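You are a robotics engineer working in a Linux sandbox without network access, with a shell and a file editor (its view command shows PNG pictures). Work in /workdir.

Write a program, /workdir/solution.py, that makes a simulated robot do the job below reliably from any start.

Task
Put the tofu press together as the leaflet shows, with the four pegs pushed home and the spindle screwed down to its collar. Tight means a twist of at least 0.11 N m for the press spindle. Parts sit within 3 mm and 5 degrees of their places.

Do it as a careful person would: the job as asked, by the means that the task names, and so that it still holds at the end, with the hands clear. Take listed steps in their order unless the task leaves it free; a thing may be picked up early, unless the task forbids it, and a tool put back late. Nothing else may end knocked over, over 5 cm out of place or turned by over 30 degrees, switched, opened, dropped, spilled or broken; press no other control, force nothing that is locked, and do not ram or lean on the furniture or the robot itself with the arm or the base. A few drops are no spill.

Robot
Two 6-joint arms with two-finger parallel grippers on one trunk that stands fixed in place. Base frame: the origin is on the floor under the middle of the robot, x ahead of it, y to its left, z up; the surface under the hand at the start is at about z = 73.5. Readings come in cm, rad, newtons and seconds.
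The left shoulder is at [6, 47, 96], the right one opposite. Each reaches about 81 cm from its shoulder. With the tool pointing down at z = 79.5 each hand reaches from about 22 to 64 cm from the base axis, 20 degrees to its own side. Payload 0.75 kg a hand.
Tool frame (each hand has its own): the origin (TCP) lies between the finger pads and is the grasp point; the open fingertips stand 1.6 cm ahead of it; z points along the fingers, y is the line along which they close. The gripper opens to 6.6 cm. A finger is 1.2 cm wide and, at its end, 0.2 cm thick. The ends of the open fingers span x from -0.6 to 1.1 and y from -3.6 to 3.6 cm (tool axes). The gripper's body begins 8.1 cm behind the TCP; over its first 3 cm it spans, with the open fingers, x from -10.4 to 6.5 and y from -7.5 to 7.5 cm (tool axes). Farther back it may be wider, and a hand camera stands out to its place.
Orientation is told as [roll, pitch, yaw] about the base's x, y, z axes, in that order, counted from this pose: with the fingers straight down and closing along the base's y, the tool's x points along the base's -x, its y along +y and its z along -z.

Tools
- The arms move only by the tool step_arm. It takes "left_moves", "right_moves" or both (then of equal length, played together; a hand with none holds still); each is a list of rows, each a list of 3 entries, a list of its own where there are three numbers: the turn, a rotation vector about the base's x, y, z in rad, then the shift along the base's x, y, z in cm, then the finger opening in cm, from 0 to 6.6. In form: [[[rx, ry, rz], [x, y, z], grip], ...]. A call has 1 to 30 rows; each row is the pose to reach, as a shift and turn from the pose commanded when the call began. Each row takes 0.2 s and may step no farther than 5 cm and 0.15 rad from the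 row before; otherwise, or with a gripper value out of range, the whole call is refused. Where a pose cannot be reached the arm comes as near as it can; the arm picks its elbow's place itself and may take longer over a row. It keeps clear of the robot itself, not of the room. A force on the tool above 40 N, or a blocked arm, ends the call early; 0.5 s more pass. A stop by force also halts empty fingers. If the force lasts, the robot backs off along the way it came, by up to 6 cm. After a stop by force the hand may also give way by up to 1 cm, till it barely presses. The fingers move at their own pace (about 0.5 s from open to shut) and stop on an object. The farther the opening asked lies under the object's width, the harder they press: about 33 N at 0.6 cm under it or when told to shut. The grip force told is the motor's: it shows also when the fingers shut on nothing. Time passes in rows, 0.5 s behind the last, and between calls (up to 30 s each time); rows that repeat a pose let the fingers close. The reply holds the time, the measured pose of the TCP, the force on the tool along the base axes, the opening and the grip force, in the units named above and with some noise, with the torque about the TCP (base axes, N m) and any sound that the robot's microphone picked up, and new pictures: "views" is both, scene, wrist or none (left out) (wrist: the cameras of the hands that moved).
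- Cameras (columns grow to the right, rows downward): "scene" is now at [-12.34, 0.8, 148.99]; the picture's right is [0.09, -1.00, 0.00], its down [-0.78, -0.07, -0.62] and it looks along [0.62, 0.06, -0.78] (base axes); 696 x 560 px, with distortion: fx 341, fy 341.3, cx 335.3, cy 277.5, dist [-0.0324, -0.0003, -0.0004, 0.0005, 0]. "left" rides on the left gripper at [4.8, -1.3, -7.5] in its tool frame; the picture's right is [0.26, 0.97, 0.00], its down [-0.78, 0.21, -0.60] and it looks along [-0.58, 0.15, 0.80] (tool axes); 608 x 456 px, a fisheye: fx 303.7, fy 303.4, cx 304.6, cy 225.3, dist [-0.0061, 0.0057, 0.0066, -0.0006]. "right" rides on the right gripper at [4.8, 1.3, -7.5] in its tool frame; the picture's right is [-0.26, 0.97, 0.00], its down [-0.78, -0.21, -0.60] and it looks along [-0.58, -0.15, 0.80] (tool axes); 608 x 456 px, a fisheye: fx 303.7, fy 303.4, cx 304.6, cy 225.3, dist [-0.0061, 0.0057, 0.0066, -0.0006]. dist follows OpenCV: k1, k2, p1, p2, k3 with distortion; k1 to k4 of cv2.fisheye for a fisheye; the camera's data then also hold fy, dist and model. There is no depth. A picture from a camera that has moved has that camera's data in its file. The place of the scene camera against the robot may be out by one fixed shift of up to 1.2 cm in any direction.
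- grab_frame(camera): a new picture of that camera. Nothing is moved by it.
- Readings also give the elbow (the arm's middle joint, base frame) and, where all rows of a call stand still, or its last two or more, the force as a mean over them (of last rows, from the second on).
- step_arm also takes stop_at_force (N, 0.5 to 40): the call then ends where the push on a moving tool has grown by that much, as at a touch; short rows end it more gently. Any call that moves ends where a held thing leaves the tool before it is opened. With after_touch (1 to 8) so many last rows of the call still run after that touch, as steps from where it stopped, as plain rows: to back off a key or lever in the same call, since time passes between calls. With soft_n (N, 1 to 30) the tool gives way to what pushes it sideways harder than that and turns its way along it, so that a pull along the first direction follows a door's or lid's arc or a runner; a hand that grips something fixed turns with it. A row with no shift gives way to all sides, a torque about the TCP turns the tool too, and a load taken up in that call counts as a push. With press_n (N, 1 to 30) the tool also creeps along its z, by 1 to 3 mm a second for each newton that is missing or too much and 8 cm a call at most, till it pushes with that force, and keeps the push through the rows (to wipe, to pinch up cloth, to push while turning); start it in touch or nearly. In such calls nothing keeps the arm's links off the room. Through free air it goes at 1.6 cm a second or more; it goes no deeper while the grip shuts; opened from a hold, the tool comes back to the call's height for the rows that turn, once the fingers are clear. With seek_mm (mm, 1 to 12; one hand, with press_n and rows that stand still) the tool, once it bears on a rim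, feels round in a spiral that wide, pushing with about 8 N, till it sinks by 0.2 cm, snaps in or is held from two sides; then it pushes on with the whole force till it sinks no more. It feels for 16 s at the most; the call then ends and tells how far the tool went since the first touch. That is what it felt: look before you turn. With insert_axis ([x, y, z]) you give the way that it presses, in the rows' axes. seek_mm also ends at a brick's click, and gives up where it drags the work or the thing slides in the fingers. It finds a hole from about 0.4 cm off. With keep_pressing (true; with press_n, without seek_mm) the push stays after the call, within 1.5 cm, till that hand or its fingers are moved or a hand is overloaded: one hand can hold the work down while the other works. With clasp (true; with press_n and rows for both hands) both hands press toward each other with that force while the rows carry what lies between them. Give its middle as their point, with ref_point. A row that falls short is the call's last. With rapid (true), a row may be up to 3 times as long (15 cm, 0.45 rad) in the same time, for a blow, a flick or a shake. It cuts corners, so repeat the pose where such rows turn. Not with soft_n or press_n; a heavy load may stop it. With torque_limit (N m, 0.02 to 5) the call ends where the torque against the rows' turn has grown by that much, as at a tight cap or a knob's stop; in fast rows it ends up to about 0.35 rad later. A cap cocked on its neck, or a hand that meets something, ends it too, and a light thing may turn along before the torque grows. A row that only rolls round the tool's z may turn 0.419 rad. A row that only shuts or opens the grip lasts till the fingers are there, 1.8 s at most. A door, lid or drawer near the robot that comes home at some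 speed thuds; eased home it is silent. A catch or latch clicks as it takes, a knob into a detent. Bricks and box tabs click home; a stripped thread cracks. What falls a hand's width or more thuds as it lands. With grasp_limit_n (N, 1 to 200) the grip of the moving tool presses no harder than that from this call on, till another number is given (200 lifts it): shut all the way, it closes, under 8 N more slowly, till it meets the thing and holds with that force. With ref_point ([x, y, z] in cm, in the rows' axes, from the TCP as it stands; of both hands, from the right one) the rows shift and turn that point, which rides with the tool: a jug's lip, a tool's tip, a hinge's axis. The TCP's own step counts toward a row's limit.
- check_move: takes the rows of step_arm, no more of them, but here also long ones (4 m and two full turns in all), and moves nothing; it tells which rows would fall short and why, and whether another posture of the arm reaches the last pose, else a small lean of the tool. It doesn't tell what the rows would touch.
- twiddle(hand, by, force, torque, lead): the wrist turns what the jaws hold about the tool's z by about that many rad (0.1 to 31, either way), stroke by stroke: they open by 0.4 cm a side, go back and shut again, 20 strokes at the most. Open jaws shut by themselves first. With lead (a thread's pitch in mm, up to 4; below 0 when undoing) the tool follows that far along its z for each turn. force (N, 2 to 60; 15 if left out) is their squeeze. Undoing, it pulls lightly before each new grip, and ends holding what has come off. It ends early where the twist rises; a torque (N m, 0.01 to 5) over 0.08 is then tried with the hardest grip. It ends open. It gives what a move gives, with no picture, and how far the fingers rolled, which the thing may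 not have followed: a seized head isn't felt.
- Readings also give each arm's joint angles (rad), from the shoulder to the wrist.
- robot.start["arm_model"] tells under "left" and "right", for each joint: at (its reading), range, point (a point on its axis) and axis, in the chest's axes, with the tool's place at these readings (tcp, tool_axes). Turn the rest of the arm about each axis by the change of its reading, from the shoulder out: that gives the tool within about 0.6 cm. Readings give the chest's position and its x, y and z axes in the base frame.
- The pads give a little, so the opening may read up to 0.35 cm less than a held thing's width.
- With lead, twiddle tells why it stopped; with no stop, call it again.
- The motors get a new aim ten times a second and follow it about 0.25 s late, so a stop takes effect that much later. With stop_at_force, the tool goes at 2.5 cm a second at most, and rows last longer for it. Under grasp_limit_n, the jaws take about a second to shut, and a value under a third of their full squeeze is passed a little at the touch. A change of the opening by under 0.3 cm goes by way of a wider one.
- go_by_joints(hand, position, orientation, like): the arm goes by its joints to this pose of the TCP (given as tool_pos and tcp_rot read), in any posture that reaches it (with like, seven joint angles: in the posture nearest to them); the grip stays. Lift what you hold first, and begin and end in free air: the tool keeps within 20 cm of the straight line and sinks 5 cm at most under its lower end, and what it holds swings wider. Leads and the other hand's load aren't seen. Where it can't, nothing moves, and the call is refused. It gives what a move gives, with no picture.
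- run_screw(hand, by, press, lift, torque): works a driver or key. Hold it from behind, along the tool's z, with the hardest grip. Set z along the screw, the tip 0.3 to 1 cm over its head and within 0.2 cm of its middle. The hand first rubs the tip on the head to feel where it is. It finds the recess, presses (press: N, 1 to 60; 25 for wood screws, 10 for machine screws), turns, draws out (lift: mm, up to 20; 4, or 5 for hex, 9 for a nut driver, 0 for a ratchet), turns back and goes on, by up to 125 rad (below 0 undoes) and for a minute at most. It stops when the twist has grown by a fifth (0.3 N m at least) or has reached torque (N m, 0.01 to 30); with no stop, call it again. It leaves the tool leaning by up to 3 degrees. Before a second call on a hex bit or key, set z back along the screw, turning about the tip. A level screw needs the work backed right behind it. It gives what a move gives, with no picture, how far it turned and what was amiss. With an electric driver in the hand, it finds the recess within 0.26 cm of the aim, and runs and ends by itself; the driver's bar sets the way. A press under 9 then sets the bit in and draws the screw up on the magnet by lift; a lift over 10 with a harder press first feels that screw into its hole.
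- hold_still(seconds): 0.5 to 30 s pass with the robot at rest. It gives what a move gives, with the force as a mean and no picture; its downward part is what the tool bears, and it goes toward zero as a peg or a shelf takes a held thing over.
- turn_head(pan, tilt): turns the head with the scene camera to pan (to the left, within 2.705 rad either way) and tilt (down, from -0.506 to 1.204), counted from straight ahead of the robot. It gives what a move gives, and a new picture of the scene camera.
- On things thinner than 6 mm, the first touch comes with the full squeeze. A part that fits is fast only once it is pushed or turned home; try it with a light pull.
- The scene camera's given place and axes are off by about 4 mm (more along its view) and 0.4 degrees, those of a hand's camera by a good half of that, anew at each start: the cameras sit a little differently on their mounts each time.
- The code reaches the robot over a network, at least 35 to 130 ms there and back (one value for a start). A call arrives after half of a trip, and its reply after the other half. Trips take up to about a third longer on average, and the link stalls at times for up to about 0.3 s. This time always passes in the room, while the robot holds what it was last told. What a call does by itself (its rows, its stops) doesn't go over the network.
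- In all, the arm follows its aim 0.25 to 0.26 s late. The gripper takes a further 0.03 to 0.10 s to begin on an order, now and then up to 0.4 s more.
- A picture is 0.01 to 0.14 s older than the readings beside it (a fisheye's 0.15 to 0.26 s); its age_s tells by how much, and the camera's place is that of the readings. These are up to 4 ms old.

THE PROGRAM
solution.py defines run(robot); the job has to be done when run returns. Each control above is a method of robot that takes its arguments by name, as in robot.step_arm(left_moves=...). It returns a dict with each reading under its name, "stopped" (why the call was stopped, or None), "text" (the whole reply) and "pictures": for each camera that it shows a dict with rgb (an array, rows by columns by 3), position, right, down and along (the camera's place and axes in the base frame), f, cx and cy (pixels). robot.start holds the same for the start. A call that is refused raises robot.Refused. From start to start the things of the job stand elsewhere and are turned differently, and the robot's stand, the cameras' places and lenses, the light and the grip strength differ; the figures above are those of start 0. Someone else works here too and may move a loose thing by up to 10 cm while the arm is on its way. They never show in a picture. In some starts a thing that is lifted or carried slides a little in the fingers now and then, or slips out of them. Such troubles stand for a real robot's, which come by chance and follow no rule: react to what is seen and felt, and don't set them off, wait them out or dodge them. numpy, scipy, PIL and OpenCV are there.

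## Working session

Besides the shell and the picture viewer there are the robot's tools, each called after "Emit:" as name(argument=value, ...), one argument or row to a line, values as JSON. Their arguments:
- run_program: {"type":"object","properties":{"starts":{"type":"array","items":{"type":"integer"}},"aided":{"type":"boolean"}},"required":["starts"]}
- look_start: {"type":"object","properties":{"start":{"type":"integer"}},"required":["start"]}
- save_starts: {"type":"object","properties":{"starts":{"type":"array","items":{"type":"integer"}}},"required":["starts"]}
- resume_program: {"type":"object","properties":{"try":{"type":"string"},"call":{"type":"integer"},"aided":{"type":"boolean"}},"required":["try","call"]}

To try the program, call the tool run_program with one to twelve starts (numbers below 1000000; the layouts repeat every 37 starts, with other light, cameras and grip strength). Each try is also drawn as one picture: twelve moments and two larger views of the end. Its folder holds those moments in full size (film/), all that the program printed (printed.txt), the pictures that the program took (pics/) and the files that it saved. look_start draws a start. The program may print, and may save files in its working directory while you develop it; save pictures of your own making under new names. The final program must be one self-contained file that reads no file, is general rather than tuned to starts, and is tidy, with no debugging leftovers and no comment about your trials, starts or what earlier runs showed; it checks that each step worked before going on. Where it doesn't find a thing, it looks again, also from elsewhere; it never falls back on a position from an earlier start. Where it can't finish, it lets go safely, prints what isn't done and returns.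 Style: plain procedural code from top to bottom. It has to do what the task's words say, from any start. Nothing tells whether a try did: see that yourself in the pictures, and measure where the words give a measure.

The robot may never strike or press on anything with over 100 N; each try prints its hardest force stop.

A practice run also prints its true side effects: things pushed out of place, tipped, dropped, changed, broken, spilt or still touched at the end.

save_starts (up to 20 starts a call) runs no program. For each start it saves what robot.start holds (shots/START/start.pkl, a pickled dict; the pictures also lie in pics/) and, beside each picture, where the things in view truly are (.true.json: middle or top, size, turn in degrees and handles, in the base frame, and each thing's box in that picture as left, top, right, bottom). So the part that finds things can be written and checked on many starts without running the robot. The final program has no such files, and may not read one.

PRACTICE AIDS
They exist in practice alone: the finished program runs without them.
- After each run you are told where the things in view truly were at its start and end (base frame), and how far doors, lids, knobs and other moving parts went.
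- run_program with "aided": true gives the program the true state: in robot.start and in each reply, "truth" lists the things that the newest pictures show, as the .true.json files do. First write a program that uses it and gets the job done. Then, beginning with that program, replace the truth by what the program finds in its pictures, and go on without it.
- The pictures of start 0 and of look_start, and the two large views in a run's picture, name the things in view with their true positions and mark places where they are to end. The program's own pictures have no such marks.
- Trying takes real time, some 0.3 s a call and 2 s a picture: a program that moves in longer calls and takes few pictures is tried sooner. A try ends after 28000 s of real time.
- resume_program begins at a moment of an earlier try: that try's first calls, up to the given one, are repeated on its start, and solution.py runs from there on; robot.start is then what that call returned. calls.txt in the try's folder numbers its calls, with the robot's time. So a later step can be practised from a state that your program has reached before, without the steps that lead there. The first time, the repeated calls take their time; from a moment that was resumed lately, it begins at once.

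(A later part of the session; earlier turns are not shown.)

Emit:
run_program(
  starts=[0,1,2,9,11,13,14,15,17,20,22],
  aided=true,
)

```text
start 0: the program ran to its end; ended at 44 s after 25 calls; force stops 0; side effects: none; picture: runs/012_start0/film.png
truly, at the start (base frame, cm): press bed middle [48.9, 5.1, 77.5], turned -84.0 degrees; long mould side middle [46.0, 43.5, 78.0], turned 0.0 degrees; short mould side middle [46.0, 34.5, 78.0], turned 0.0 degrees; drain slat middle [53.4, -40.0, 75.5], turned 100.0 degrees; press upright middle [60.9, -14.7, 83.5], turned 144.0 degrees; long mould side middle [46.0, 39.0, 78.0], turned 0.0 degrees; short mould side middle [46.0, 30.0, 78.0], turned 0.0 degrees; drain slat middle [49.1, -30.2, 75.5], turned 117.0 degrees; press upright middle [67.3, -19.9, 83.5], turned -73.0 degrees; locking peg middle [34.7, -17.5, 76.4], turned -90.0 degrees; locking peg middle [34.7, -22.5, 76.4], turned -90.0 degrees; locking peg middle [34.7, -27.5, 76.4], turned -90.0 degrees; locking peg middle [34.7, -32.5, 76.4], turned -90.0 degrees; press lid middle [33.8, 2.5, 77.3], turned -90.0 degrees; round pressure block middle [66.6, -26.7, 76.7], turned -118.0 degrees; press beam middle [46.0, 23.0, 75.8], turned 0.0 degrees
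truly, at the end (base frame, cm): press bed middle [48.9, 5.1, 77.5], turned -84.0 degrees; long mould side middle [46.0, 43.5, 78.0], turned 0.0 degrees; short mould side middle [46.0, 34.5, 78.0], turned 0.0 degrees; drain slat middle [53.4, -40.0, 75.5], turned 100.0 degrees; press upright middle [60.9, -14.7, 83.5], turned 144.0 degrees; long mould side middle [46.0, 39.0, 78.0], turned 0.0 degrees; short mould side middle [46.0, 30.0, 78.0], turned 0.0 degrees; drain slat middle [49.1, -30.2, 75.5], turned 117.0 degrees; press upright middle [67.3, -19.9, 83.5], turned -73.0 degrees; locking peg middle [34.7, -17.5, 76.4], turned -90.0 degrees; locking peg middle [34.7, -22.5, 76.4], turned -90.0 degrees; locking peg middle [34.7, -27.5, 76.4], turned -90.0 degrees; locking peg middle [34.7, -32.5, 76.4], turned -90.0 degrees; press lid middle [33.8, 2.5, 77.3], turned -90.0 degrees; round pressure block middle [66.6, -26.7, 76.7], turned -118.0 degrees; press beam middle [46.0, 23.0, 75.8], turned 0.0 degrees
arry_on
    if job['label'] == DEV['stop']: raise SystemError('stop')
                                    ^^^^^^^^^^^^^^^^^^^^^^^^^
SystemError: stop

start 1: the program ran to its end; ended at 39 s after 25 calls; force stops 0; side effects: none; picture: runs/012_start1/film.png
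truly, at the start (base frame, cm): press bed middle [48.0, 2.5, 77.5], turned -90.0 degrees; long mould side middle [46.0, 43.5, 78.0], turned 0.0 degrees; short mould side middle [46.0, 34.5, 78.0], turned 0.0 degrees; drain slat middle [64.9, -12.4, 75.5], turned -9.0 degrees; press upright middle [54.6, -22.6, 83.5], turned -22.0 degrees; long mould side middle [46.0, 39.0, 78.0], turned 0.0 degrees; short mould side middle [46.0, 30.0, 78.0], turned 0.0 degrees; drain slat middle [44.7, -24.6, 75.5], turned -119.0 degrees; press upright middle [32.9, -39.7, 83.5], turned -53.0 degrees; locking peg middle [34.7, -17.5, 76.4], turned -90.0 degrees; locking peg middle [34.7, -22.5, 76.4], turned -90.0 degrees; locking peg middle [34.7, -27.5, 76.4], turned -90.0 degrees; locking peg middle [34.7, -32.5, 76.4], turned -90.0 degrees; press lid middle [33.8, 2.5, 77.3], turned -90.0 degrees; round pressure block middle [40.8, -37.4, 76.7], turned 25.0 degrees; press beam middle [46.0, 23.0, 75.8], turned 0.0 degrees
truly, at the end (base frame, cm): press bed middle [48.0, 2.5, 77.5], turned -90.0 degrees; long mould side middle [46.0, 43.5, 78.0], turned 0.0 degrees; short mould side middle [46.0, 34.5, 78.0], turned 0.0 degrees; drain slat middle [64.9, -12.4, 75.5], turned -9.0 degrees; press upright middle [54.6, -22.6, 83.5], turned -22.0 degrees; long mould side middle [46.0, 39.0, 78.0], turned 0.0 degrees; short mould side middle [46.0, 30.0, 78.0], turned 0.0 degrees; drain slat middle [44.7, -24.6, 75.5], turned -119.0 degrees; press upright middle [32.9, -39.7, 83.5], turned -53.0 degrees; locking peg middle [34.7, -17.5, 76.4], turned -90.0 degrees; locking peg middle [34.7, -22.5, 76.4], turned -90.0 degrees; locking peg middle [34.7, -27.5, 76.4], turned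 -90.0 degrees; locking peg middle [34.7, -32.5, 76.4], turned -90.0 degrees; press lid middle [33.8, 2.5, 77.3], turned -90.0 degrees; round pressure block middle [40.8, -37.4, 76.7], turned 25.0 degrees; press beam middle [46.0, 23.0, 75.8], turned 0.0 degrees
arry_on
    if job['label'] == DEV['stop']: raise SystemError('stop')
                                    ^^^^^^^^^^^^^^^^^^^^^^^^^
SystemError: stop

start 2: the program ran to its end; ended at 39 s after 25 calls; force stops 0; side effects: none; picture: runs/012_start2/film.png
truly, at the start (base frame, cm): press bed middle [48.0, 2.5, 77.5], turned -90.0 degrees; long mould side middle [46.0, 43.5, 78.0], turned 0.0 degrees; short mould side middle [46.0, 34.5, 78.0], turned 0.0 degrees; drain slat middle [45.0, -18.5, 75.5], turned -90.0 degrees; press upright middle [32.2, -37.9, 83.5], turned 172.0 degrees; long mould side middle [46.0, 39.0, 78.0], turned 0.0 degrees; short mould side middle [46.0, 30.0, 78.0], turned 0.0 degrees; drain slat middle [65.5, -39.0, 75.5], turned -4.0 degrees; press upright middle [67.1, -22.3, 83.5], turned -173.0 degrees; locking peg middle [34.7, -17.5, 76.4], turned -90.0 degrees; locking peg middle [34.7, -22.5, 76.4], turned -90.0 degrees; locking peg middle [34.7, -27.5, 76.4], turned -90.0 degrees; locking peg middle [34.7, -32.5, 76.4], turned -90.0 degrees; press lid middle [33.8, 2.5, 77.3], turned -90.0 degrees; round pressure block middle [37.5, -37.6, 76.7], turned -28.0 degrees; press beam middle [46.0, 23.0, 75.8], turned 0.0 degrees
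truly, at the end (base frame, cm): press bed middle [48.0, 2.5, 77.5], turned -90.0 degrees; long mould side middle [46.0, 43.5, 78.0], turned 0.0 degrees; short mould side middle [46.0, 34.5, 78.0], turned 0.0 degrees; drain slat middle [45.0, -18.5, 75.5], turned -90.0 degrees; press upright middle [32.2, -37.9, 83.5], turned 172.0 degrees; long mould side middle [46.0, 39.0, 78.0], turned 0.0 degrees; short mould side middle [46.0, 30.0, 78.0], turned 0.0 degrees; drain slat middle [65.5, -39.0, 75.5], turned -4.0 degrees; press upright middle [67.1, -22.3, 83.5], turned -173.0 degrees; locking peg middle [34.7, -17.5, 76.4], turned -90.0 degrees; locking peg middle [34.7, -22.5, 76.4], turned -90.0 degrees; locking peg middle [34.7, -27.5, 76.4], turned -90.0 degrees; locking peg middle [34.7, -32.5, 76.4], turned -90.0 degrees; press lid middle [33.8, 2.5, 77.3], turned -90.0 degrees; round pressure block middle [37.5, -37.6, 76.7], turned -28.0 degrees; press beam middle [46.0, 23.0, 75.8], turned 0.0 degrees
arry_on
    if job['label'] == DEV['stop']: raise SystemError('stop')
                                    ^^^^^^^^^^^^^^^^^^^^^^^^^
SystemError: stop

start 9: the program ran to its end; ended at 40 s after 25 calls; force stops 0; side effects: none; picture: runs/012_start9/film.png
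truly, at the start (base frame, cm): press bed middle [48.0, 2.5, 77.5], turned -90.0 degrees; long mould side middle [46.0, 43.5, 78.0], turned 0.0 degrees; short mould side middle [46.0, 34.5, 78.0], turned 0.0 degrees; drain slat middle [50.9, -19.8, 75.5], turned 64.0 degrees; press upright middle [29.3, -9.4, 83.5], turned 123.0 degrees; long mould side middle [46.0, 39.0, 78.0], turned 0.0 degrees; short mould side middle [46.0, 30.0, 78.0], turned 0.0 degrees; drain slat middle [64.5, -14.1, 75.5], turned -12.0 degrees; press upright middle [61.7, -26.3, 83.5], turned -18.0 degrees; locking peg middle [34.7, -17.5, 76.4], turned -90.0 degrees; locking peg middle [34.7, -22.5, 76.4], turned -90.0 degrees; locking peg middle [34.7, -27.5, 76.4], turned -90.0 degrees; locking peg middle [34.7, -32.5, 76.4], turned -90.0 degrees; press lid middle [33.8, 2.5, 77.3], turned -90.0 degrees; round pressure block middle [34.1, -38.2, 76.7], turned 171.0 degrees; press beam middle [46.0, 23.0, 75.8], turned 0.0 degrees
truly, at the end (base frame, cm): press bed middle [48.0, 2.5, 77.5], turned -90.0 degrees; long mould side middle [46.0, 43.5, 78.0], turned 0.0 degrees; short mould side middle [46.0, 34.5, 78.0], turned 0.0 degrees; drain slat middle [50.9, -19.8, 75.5], turned 64.0 degrees; press upright middle [29.3, -9.4, 83.5], turned 123.0 degrees; long mould side middle [46.0, 39.0, 78.0], turned 0.0 degrees; short mould side middle [46.0, 30.0, 78.0], turned 0.0 degrees; drain slat middle [64.5, -14.1, 75.5], turned -12.0 degrees; press upright middle [61.7, -26.3, 83.5], turned -18.0 degrees; locking peg middle [34.7, -17.5, 76.4], turned -90.0 degrees; locking peg middle [34.7, -22.5, 76.4], turned -90.0 degrees; locking peg middle [34.7, -27.5, 76.4], turned -90.0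 degrees; locking peg middle [34.7, -32.5, 76.4], turned -90.0 degrees; press lid middle [33.8, 2.5, 77.3], turned -90.0 degrees; round pressure block middle [34.1, -38.2, 76.7], turned 171.0 degrees; press beam middle [46.0, 23.0, 75.8], turned 0.0 degrees
arry_on
    if job['label'] == DEV['stop']: raise SystemError('stop')
                                    ^^^^^^^^^^^^^^^^^^^^^^^^^
SystemError: stop

start 11: the program ran to its end; ended at 39 s after 25 calls; force stops 0; side effects: none; picture: runs/012_start11/film.png
truly, at the start (base frame, cm): press bed middle [47.6, 3.0, 77.5], turned -90.0 degrees; long mould side middle [45.6, 44.0, 78.0], turned 0.0 degrees; short mould side middle [45.6, 35.0, 78.0], turned 0.0 degrees; drain slat middle [44.7, -18.0, 75.5], turned -90.0 degrees; press upright middle [62.0, -2.5, 83.5], turned 179.0 degrees; long mould side middle [45.6, 39.5, 78.0], turned 0.0 degrees; short mould side middle [45.6, 30.5, 78.0], turned 0.0 degrees; drain slat middle [51.8, -27.7, 75.5], turned -155.0 degrees; press upright middle [60.7, -28.4, 83.5], turned -173.0 degrees; locking peg middle [34.4, -17.1, 76.4], turned -90.0 degrees; locking peg middle [34.4, -22.1, 76.4], turned -90.0 degrees; locking peg middle [34.4, -27.1, 76.4], turned -90.0 degrees; locking peg middle [34.4, -32.1, 76.4], turned -90.0 degrees; press lid middle [31.9, -5.3, 77.3], turned -77.0 degrees; round pressure block middle [53.8, -39.2, 76.7], turned -58.0 degrees; press beam middle [45.6, 23.5, 75.8], turned 0.0 degrees
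truly, at the end (base frame, cm): press bed middle [47.6, 3.0, 77.5], turned -90.0 degrees; long mould side middle [45.6, 44.0, 78.0], turned 0.0 degrees; short mould side middle [45.6, 35.0, 78.0], turned 0.0 degrees; drain slat middle [44.7, -18.0, 75.5], turned -90.0 degrees; press upright middle [62.0, -2.5, 83.5], turned 179.0 degrees; long mould side middle [45.6, 39.5, 78.0], turned 0.0 degrees; short mould side middle [45.6, 30.5, 78.0], turned 0.0 degrees; drain slat middle [51.8, -27.7, 75.5], turned -155.0 degrees; press upright middle [60.7, -28.4, 83.5], turned -173.0 degrees; locking peg middle [34.4, -17.1, 76.4], turned -90.0 degrees; locking peg middle [34.4, -22.1, 76.4], turned -90.0 degrees; locking peg middle [34.4, -27.1, 76.4], turned -90.0 degrees; locking peg middle [34.4, -32.1, 76.4], turned -90.0 degrees; press lid middle [31.9, -5.3, 77.3], turned -77.0 degrees; round pressure block middle [53.8, -39.2, 76.7], turned -58.0 degrees; press beam middle [45.6, 23.5, 75.8], turned 0.0 degrees
arry_on
    if job['label'] == DEV['stop']: raise SystemError('stop')
                                    ^^^^^^^^^^^^^^^^^^^^^^^^^
SystemError: stop

start 13: the program ran to its end; ended at 40 s after 25 calls; force stops 0; side effects: none; picture: runs/012_start13/film.png
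truly, at the start (base frame, cm): press bed middle [48.0, 2.5, 77.5], turned -90.0 degrees; long mould side middle [46.0, 43.5, 78.0], turned 0.0 degrees; short mould side middle [46.0, 34.5, 78.0], turned 0.0 degrees; drain slat middle [50.9, -32.6, 75.5], turned 88.0 degrees; press upright middle [61.8, 3.4, 83.5], turned -108.0 degrees; long mould side middle [46.0, 39.0, 78.0], turned 0.0 degrees; short mould side middle [46.0, 30.0, 78.0], turned 0.0 degrees; drain slat middle [65.7, -21.5, 75.5], turned -15.0 degrees; press upright middle [66.2, -37.6, 83.5], turned 24.0 degrees; locking peg middle [34.7, -17.5, 76.4], turned -90.0 degrees; locking peg middle [34.7, -22.5, 76.4], turned -90.0 degrees; locking peg middle [34.7, -27.5, 76.4], turned -90.0 degrees; locking peg middle [34.7, -32.5, 76.4], turned -90.0 degrees; press lid middle [33.9, 4.7, 77.3], turned -86.0 degrees; round pressure block middle [49.5, -39.5, 76.7], turned -148.0 degrees; press beam middle [46.0, 23.0, 75.8], turned 0.0 degrees
truly, at the end (base frame, cm): press bed middle [48.0, 2.5, 77.5], turned -90.0 degrees; long mould side middle [46.0, 43.5, 78.0], turned 0.0 degrees; short mould side middle [46.0, 34.5, 78.0], turned 0.0 degrees; drain slat middle [50.9, -32.6, 75.5], turned 88.0 degrees; press upright middle [61.8, 3.4, 83.5], turned -108.0 degrees; long mould side middle [46.0, 39.0, 78.0], turned 0.0 degrees; short mould side middle [46.0, 30.0, 78.0], turned 0.0 degrees; drain slat middle [65.7, -21.5, 75.5], turned -15.0 degrees; press upright middle [66.2, -37.6, 83.5], turned 24.0 degrees; locking peg middle [34.7, -17.5, 76.4], turned -90.0 degrees; locking peg middle [34.7, -22.5, 76.4], turned -90.0 degrees; locking peg middle [34.7, -27.5, 76.4], turned -90.0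 degrees; locking peg middle [34.7, -32.5, 76.4], turned -90.0 degrees; press lid middle [33.9, 4.7, 77.3], turned -86.0 degrees; round pressure block middle [49.5, -39.5, 76.7], turned -148.0 degrees; press beam middle [46.0, 23.0, 75.8], turned 0.0 degrees
arry_on
    if job['label'] == DEV['stop']: raise SystemError('stop')
                                    ^^^^^^^^^^^^^^^^^^^^^^^^^
SystemError: stop

start 14: the program ran to its end; ended at 36 s after 25 calls; force stops 0; side effects: none; picture: runs/012_start14/film.png
truly, at the start (base frame, cm): press bed middle [48.0, 12.5, 77.5], turned -90.0 degrees; long mould side middle [46.0, 53.5, 78.0], turned 0.0 degrees; short mould side middle [46.0, 44.5, 78.0], turned 0.0 degrees; drain slat middle [60.7, 10.5, 75.5], turned 6.0 degrees; press upright middle [53.3, -10.6, 83.5], turned -149.0 degrees; long mould side middle [46.0, 49.0, 78.0], turned 0.0 degrees; short mould side middle [46.0, 40.0, 78.0], turned 0.0 degrees; drain slat middle [51.3, -19.2, 75.5], turned -39.0 degrees; press upright middle [66.2, -20.6, 83.5], turned -3.0 degrees; locking peg middle [34.7, -7.5, 76.4], turned -90.0 degrees; locking peg middle [34.7, -12.5, 76.4], turned -90.0 degrees; locking peg middle [34.7, -17.5, 76.4], turned -90.0 degrees; locking peg middle [34.7, -22.5, 76.4], turned -90.0 degrees; press lid middle [33.8, 12.5, 77.3], turned -90.0 degrees; round pressure block middle [37.3, -27.0, 76.7], turned 180.0 degrees; press beam middle [46.0, 33.0, 75.8], turned 0.0 degrees
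truly, at the end (base frame, cm): press bed middle [48.0, 12.5, 77.5], turned -90.0 degrees; long mould side middle [46.0, 53.5, 78.0], turned 0.0 degrees; short mould side middle [46.0, 44.5, 78.0], turned 0.0 degrees; drain slat middle [60.7, 10.5, 75.5], turned 6.0 degrees; press upright middle [53.3, -10.6, 83.5], turned -149.0 degrees; long mould side middle [46.0, 49.0, 78.0], turned 0.0 degrees; short mould side middle [46.0, 40.0, 78.0], turned 0.0 degrees; drain slat middle [51.3, -19.2, 75.5], turned -39.0 degrees; press upright middle [66.2, -20.6, 83.5], turned -3.0 degrees; locking peg middle [34.7, -7.5, 76.4], turned -90.0 degrees; locking peg middle [34.7, -12.5, 76.4], turned -90.0 degrees; locking peg middle [34.7, -17.5, 76.4], turned -90.0 degrees; locking peg middle [34.7, -22.5, 76.4], turned -90.0 degrees; press lid middle [33.8, 12.5, 77.3], turned -90.0 degrees; round pressure block middle [37.3, -27.0, 76.7], turned 180.0 degrees; press beam middle [46.0, 33.0, 75.8], turned 0.0 degrees
arry_on
    if job['label'] == DEV['stop']: raise SystemError('stop')
                                    ^^^^^^^^^^^^^^^^^^^^^^^^^
SystemError: stop

start 15: the program ran to its end; ended at 41 s after 25 calls; force stops 0; side effects: none; picture: runs/012_start15/film.png
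truly, at the start (base frame, cm): press bed middle [48.0, 2.5, 77.5], turned -90.0 degrees; long mould side middle [46.0, 43.5, 78.0], turned 0.0 degrees; short mould side middle [46.0, 34.5, 78.0], turned 0.0 degrees; drain slat middle [66.7, -26.5, 75.5], turned 73.0 degrees; press upright middle [61.7, -3.2, 83.5], turned -70.0 degrees; long mould side middle [46.0, 39.0, 78.0], turned 0.0 degrees; short mould side middle [46.0, 30.0, 78.0], turned 0.0 degrees; drain slat middle [45.0, -16.6, 75.5], turned 109.0 degrees; press upright middle [49.8, -28.0, 83.5], turned 50.0 degrees; locking peg middle [34.7, -17.5, 76.4], turned -90.0 degrees; locking peg middle [34.7, -22.5, 76.4], turned -90.0 degrees; locking peg middle [34.7, -27.5, 76.4], turned -90.0 degrees; locking peg middle [34.7, -32.5, 76.4], turned -90.0 degrees; press lid middle [33.8, 2.5, 77.3], turned -90.0 degrees; round pressure block middle [61.8, -14.4, 76.7], turned 17.0 degrees; press beam middle [42.3, 23.5, 75.8], turned -12.0 degrees
truly, at the end (base frame, cm): press bed middle [48.0, 2.5, 77.5], turned -90.0 degrees; long mould side middle [46.0, 43.5, 78.0], turned 0.0 degrees; short mould side middle [46.0, 34.5, 78.0], turned 0.0 degrees; drain slat middle [66.7, -26.5, 75.5], turned 73.0 degrees; press upright middle [61.7, -3.2, 83.5], turned -70.0 degrees; long mould side middle [46.0, 39.0, 78.0], turned 0.0 degrees; short mould side middle [46.0, 30.0, 78.0], turned 0.0 degrees; drain slat middle [45.0, -16.6, 75.5], turned 109.0 degrees; press upright middle [49.8, -28.0, 83.5], turned 50.0 degrees; locking peg middle [34.7, -17.5, 76.4], turned -90.0 degrees; locking peg middle [34.7, -22.5, 76.4], turned -90.0 degrees; locking peg middle [34.7, -27.5, 76.4], turned -90.0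 degrees; locking peg middle [34.7, -32.5, 76.4], turned -90.0 degrees; press lid middle [33.8, 2.5, 77.3], turned -90.0 degrees; round pressure block middle [61.8, -14.4, 76.7], turned 17.0 degrees; press beam middle [42.3, 23.5, 75.8], turned -12.0 degrees
arry_on
    if job['label'] == DEV['stop']: raise SystemError('stop')
                                    ^^^^^^^^^^^^^^^^^^^^^^^^^
SystemError: stop

start 17: the program ran to its end; ended at 41 s after 25 calls; force stops 0; side effects: none; picture: runs/012_start17/film.png
truly, at the start (base frame, cm): press bed middle [48.0, 2.5, 77.5], turned -90.0 degrees; long mould side middle [46.0, 43.5, 78.0], turned 0.0 degrees; short mould side middle [46.0, 34.5, 78.0], turned 0.0 degrees; drain slat middle [64.1, -23.3, 75.5], turned 170.0 degrees; press upright middle [63.5, -5.3, 83.5], turned 36.0 degrees; long mould side middle [46.0, 39.0, 78.0], turned 0.0 degrees; short mould side middle [46.0, 30.0, 78.0], turned 0.0 degrees; drain slat middle [46.2, -22.3, 75.5], turned 23.0 degrees; press upright middle [59.9, -30.7, 83.5], turned 52.0 degrees; locking peg middle [34.7, -17.5, 76.4], turned -90.0 degrees; locking peg middle [34.7, -22.5, 76.4], turned -90.0 degrees; locking peg middle [34.7, -27.5, 76.4], turned -90.0 degrees; locking peg middle [34.7, -32.5, 76.4], turned -90.0 degrees; press lid middle [33.8, 2.5, 77.3], turned -90.0 degrees; round pressure block middle [55.9, -39.0, 76.7], turned -17.0 degrees; press beam middle [46.0, 23.0, 75.8], turned 0.0 degrees
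truly, at the end (base frame, cm): press bed middle [48.0, 2.5, 77.5], turned -90.0 degrees; long mould side middle [46.0, 43.5, 78.0], turned 0.0 degrees; short mould side middle [46.0, 34.5, 78.0], turned 0.0 degrees; drain slat middle [64.1, -23.3, 75.5], turned 170.0 degrees; press upright middle [63.5, -5.3, 83.5], turned 36.0 degrees; long mould side middle [46.0, 39.0, 78.0], turned 0.0 degrees; short mould side middle [46.0, 30.0, 78.0], turned 0.0 degrees; drain slat middle [46.2, -22.3, 75.5], turned 23.0 degrees; press upright middle [59.9, -30.7, 83.5], turned 52.0 degrees; locking peg middle [34.7, -17.5, 76.4], turned -90.0 degrees; locking peg middle [34.7, -22.5, 76.4], turned -90.0 degrees; locking peg middle [34.7, -27.5, 76.4], turned -90.0 degrees; locking peg middle [34.7, -32.5, 76.4], turned -90.0 degrees; press lid middle [33.8, 2.5, 77.3], turned -90.0 degrees; round pressure block middle [55.9, -39.0, 76.7], turned -17.0 degrees; press beam middle [46.0, 23.0, 75.8], turned 0.0 degrees
arry_on
    if job['label'] == DEV['stop']: raise SystemError('stop')
                                    ^^^^^^^^^^^^^^^^^^^^^^^^^
SystemError: stop

start 20: the program ran to its end; ended at 40 s after 25 calls; force stops 0; side effects: none; picture: runs/012_start20/film.png
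truly, at the start (base frame, cm): press bed middle [48.0, 2.5, 77.5], turned -90.0 degrees; long mould side middle [46.0, 43.5, 78.0], turned 0.0 degrees; short mould side middle [46.0, 34.5, 78.0], turned 0.0 degrees; drain slat middle [46.1, -18.0, 75.5], turned 115.0 degrees; press upright middle [53.4, -21.1, 83.5], turned 85.0 degrees; long mould side middle [46.0, 39.0, 78.0], turned 0.0 degrees; short mould side middle [46.0, 30.0, 78.0], turned 0.0 degrees; drain slat middle [49.0, -29.4, 75.5], turned -105.0 degrees; press upright middle [34.3, -39.4, 83.5], turned 117.0 degrees; locking peg middle [34.7, -17.5, 76.4], turned -90.0 degrees; locking peg middle [34.7, -22.5, 76.4], turned -90.0 degrees; locking peg middle [34.7, -27.5, 76.4], turned -90.0 degrees; locking peg middle [34.7, -32.5, 76.4], turned -90.0 degrees; press lid middle [33.8, 2.5, 77.3], turned -90.0 degrees; round pressure block middle [66.8, -37.1, 76.7], turned -56.0 degrees; press beam middle [46.9, 22.3, 75.8], turned 178.0 degrees
truly, at the end (base frame, cm): press bed middle [48.0, 2.5, 77.5], turned -90.0 degrees; long mould side middle [46.0, 43.5, 78.0], turned 0.0 degrees; short mould side middle [46.0, 34.5, 78.0], turned 0.0 degrees; drain slat middle [46.1, -18.0, 75.5], turned 115.0 degrees; press upright middle [53.4, -21.1, 83.5], turned 85.0 degrees; long mould side middle [46.0, 39.0, 78.0], turned 0.0 degrees; short mould side middle [46.0, 30.0, 78.0], turned 0.0 degrees; drain slat middle [49.0, -29.4, 75.5], turned -105.0 degrees; press upright middle [34.3, -39.4, 83.5], turned 117.0 degrees; locking peg middle [34.7, -17.5, 76.4], turned -90.0 degrees; locking peg middle [34.7, -22.5, 76.4], turned -90.0 degrees; locking peg middle [34.7, -27.5, 76.4], turned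 -90.0 degrees; locking peg middle [34.7, -32.5, 76.4], turned -90.0 degrees; press lid middle [33.8, 2.5, 77.3], turned -90.0 degrees; round pressure block middle [66.8, -37.1, 76.7], turned -56.0 degrees; press beam middle [46.9, 22.3, 75.8], turned 178.0 degrees
arry_on
    if job['label'] == DEV['stop']: raise SystemError('stop')
                                    ^^^^^^^^^^^^^^^^^^^^^^^^^
SystemError: stop

start 22: the program ran to its end; ended at 39 s after 25 calls; force stops 0; side effects: none; picture: runs/012_start22/film.png
truly, at the start (base frame, cm): press bed middle [48.0, 2.5, 77.5], turned -90.0 degrees; long mould side middle [46.0, 43.5, 78.0], turned 0.0 degrees; short mould side middle [46.0, 34.5, 78.0], turned 0.0 degrees; drain slat middle [45.0, -18.5, 75.5], turned -90.0 degrees; press upright middle [62.1, -34.7, 83.5], turned 90.0 degrees; long mould side middle [46.0, 39.0, 78.0], turned 0.0 degrees; short mould side middle [46.0, 30.0, 78.0], turned 0.0 degrees; drain slat middle [47.6, -28.4, 75.5], turned -161.0 degrees; press upright middle [62.3, -11.7, 83.5], turned -41.0 degrees; locking peg middle [34.7, -17.5, 76.4], turned -90.0 degrees; locking peg middle [34.7, -22.5, 76.4], turned -90.0 degrees; locking peg middle [34.7, -27.5, 76.4], turned -90.0 degrees; locking peg middle [34.7, -32.5, 76.4], turned -90.0 degrees; press lid middle [33.8, 2.5, 77.3], turned -90.0 degrees; round pressure block middle [35.3, -40.9, 76.7], turned 115.0 degrees; press beam middle [46.0, 23.0, 75.8], turned 0.0 degrees
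truly, at the end (base frame, cm): press bed middle [48.0, 2.5, 77.5], turned -90.0 degrees; long mould side middle [46.0, 43.5, 78.0], turned 0.0 degrees; short mould side middle [46.0, 34.5, 78.0], turned 0.0 degrees; drain slat middle [45.0, -18.5, 75.5], turned -90.0 degrees; press upright middle [62.1, -34.7, 83.5], turned 90.0 degrees; long mould side middle [46.0, 39.0, 78.0], turned 0.0 degrees; short mould side middle [46.0, 30.0, 78.0], turned 0.0 degrees; drain slat middle [47.6, -28.4, 75.5], turned -161.0 degrees; press upright middle [62.3, -11.7, 83.5], turned -41.0 degrees; locking peg middle [34.7, -17.5, 76.4], turned -90.0 degrees; locking peg middle [34.7, -22.5, 76.4], turned -90.0 degrees; locking peg middle [34.7, -27.5, 76.4], turned -90.0 degrees; locking peg middle [34.7, -32.5, 76.4], turned -90.0 degrees; press lid middle [33.8, 2.5, 77.3], turned -90.0 degrees; round pressure block middle [35.3, -40.9, 76.7], turned 115.0 degrees; press beam middle [46.0, 23.0, 75.8], turned 0.0 degrees
arry_on
    if job['label'] == DEV['stop']: raise SystemError('stop')
                                    ^^^^^^^^^^^^^^^^^^^^^^^^^
SystemError: stop
```

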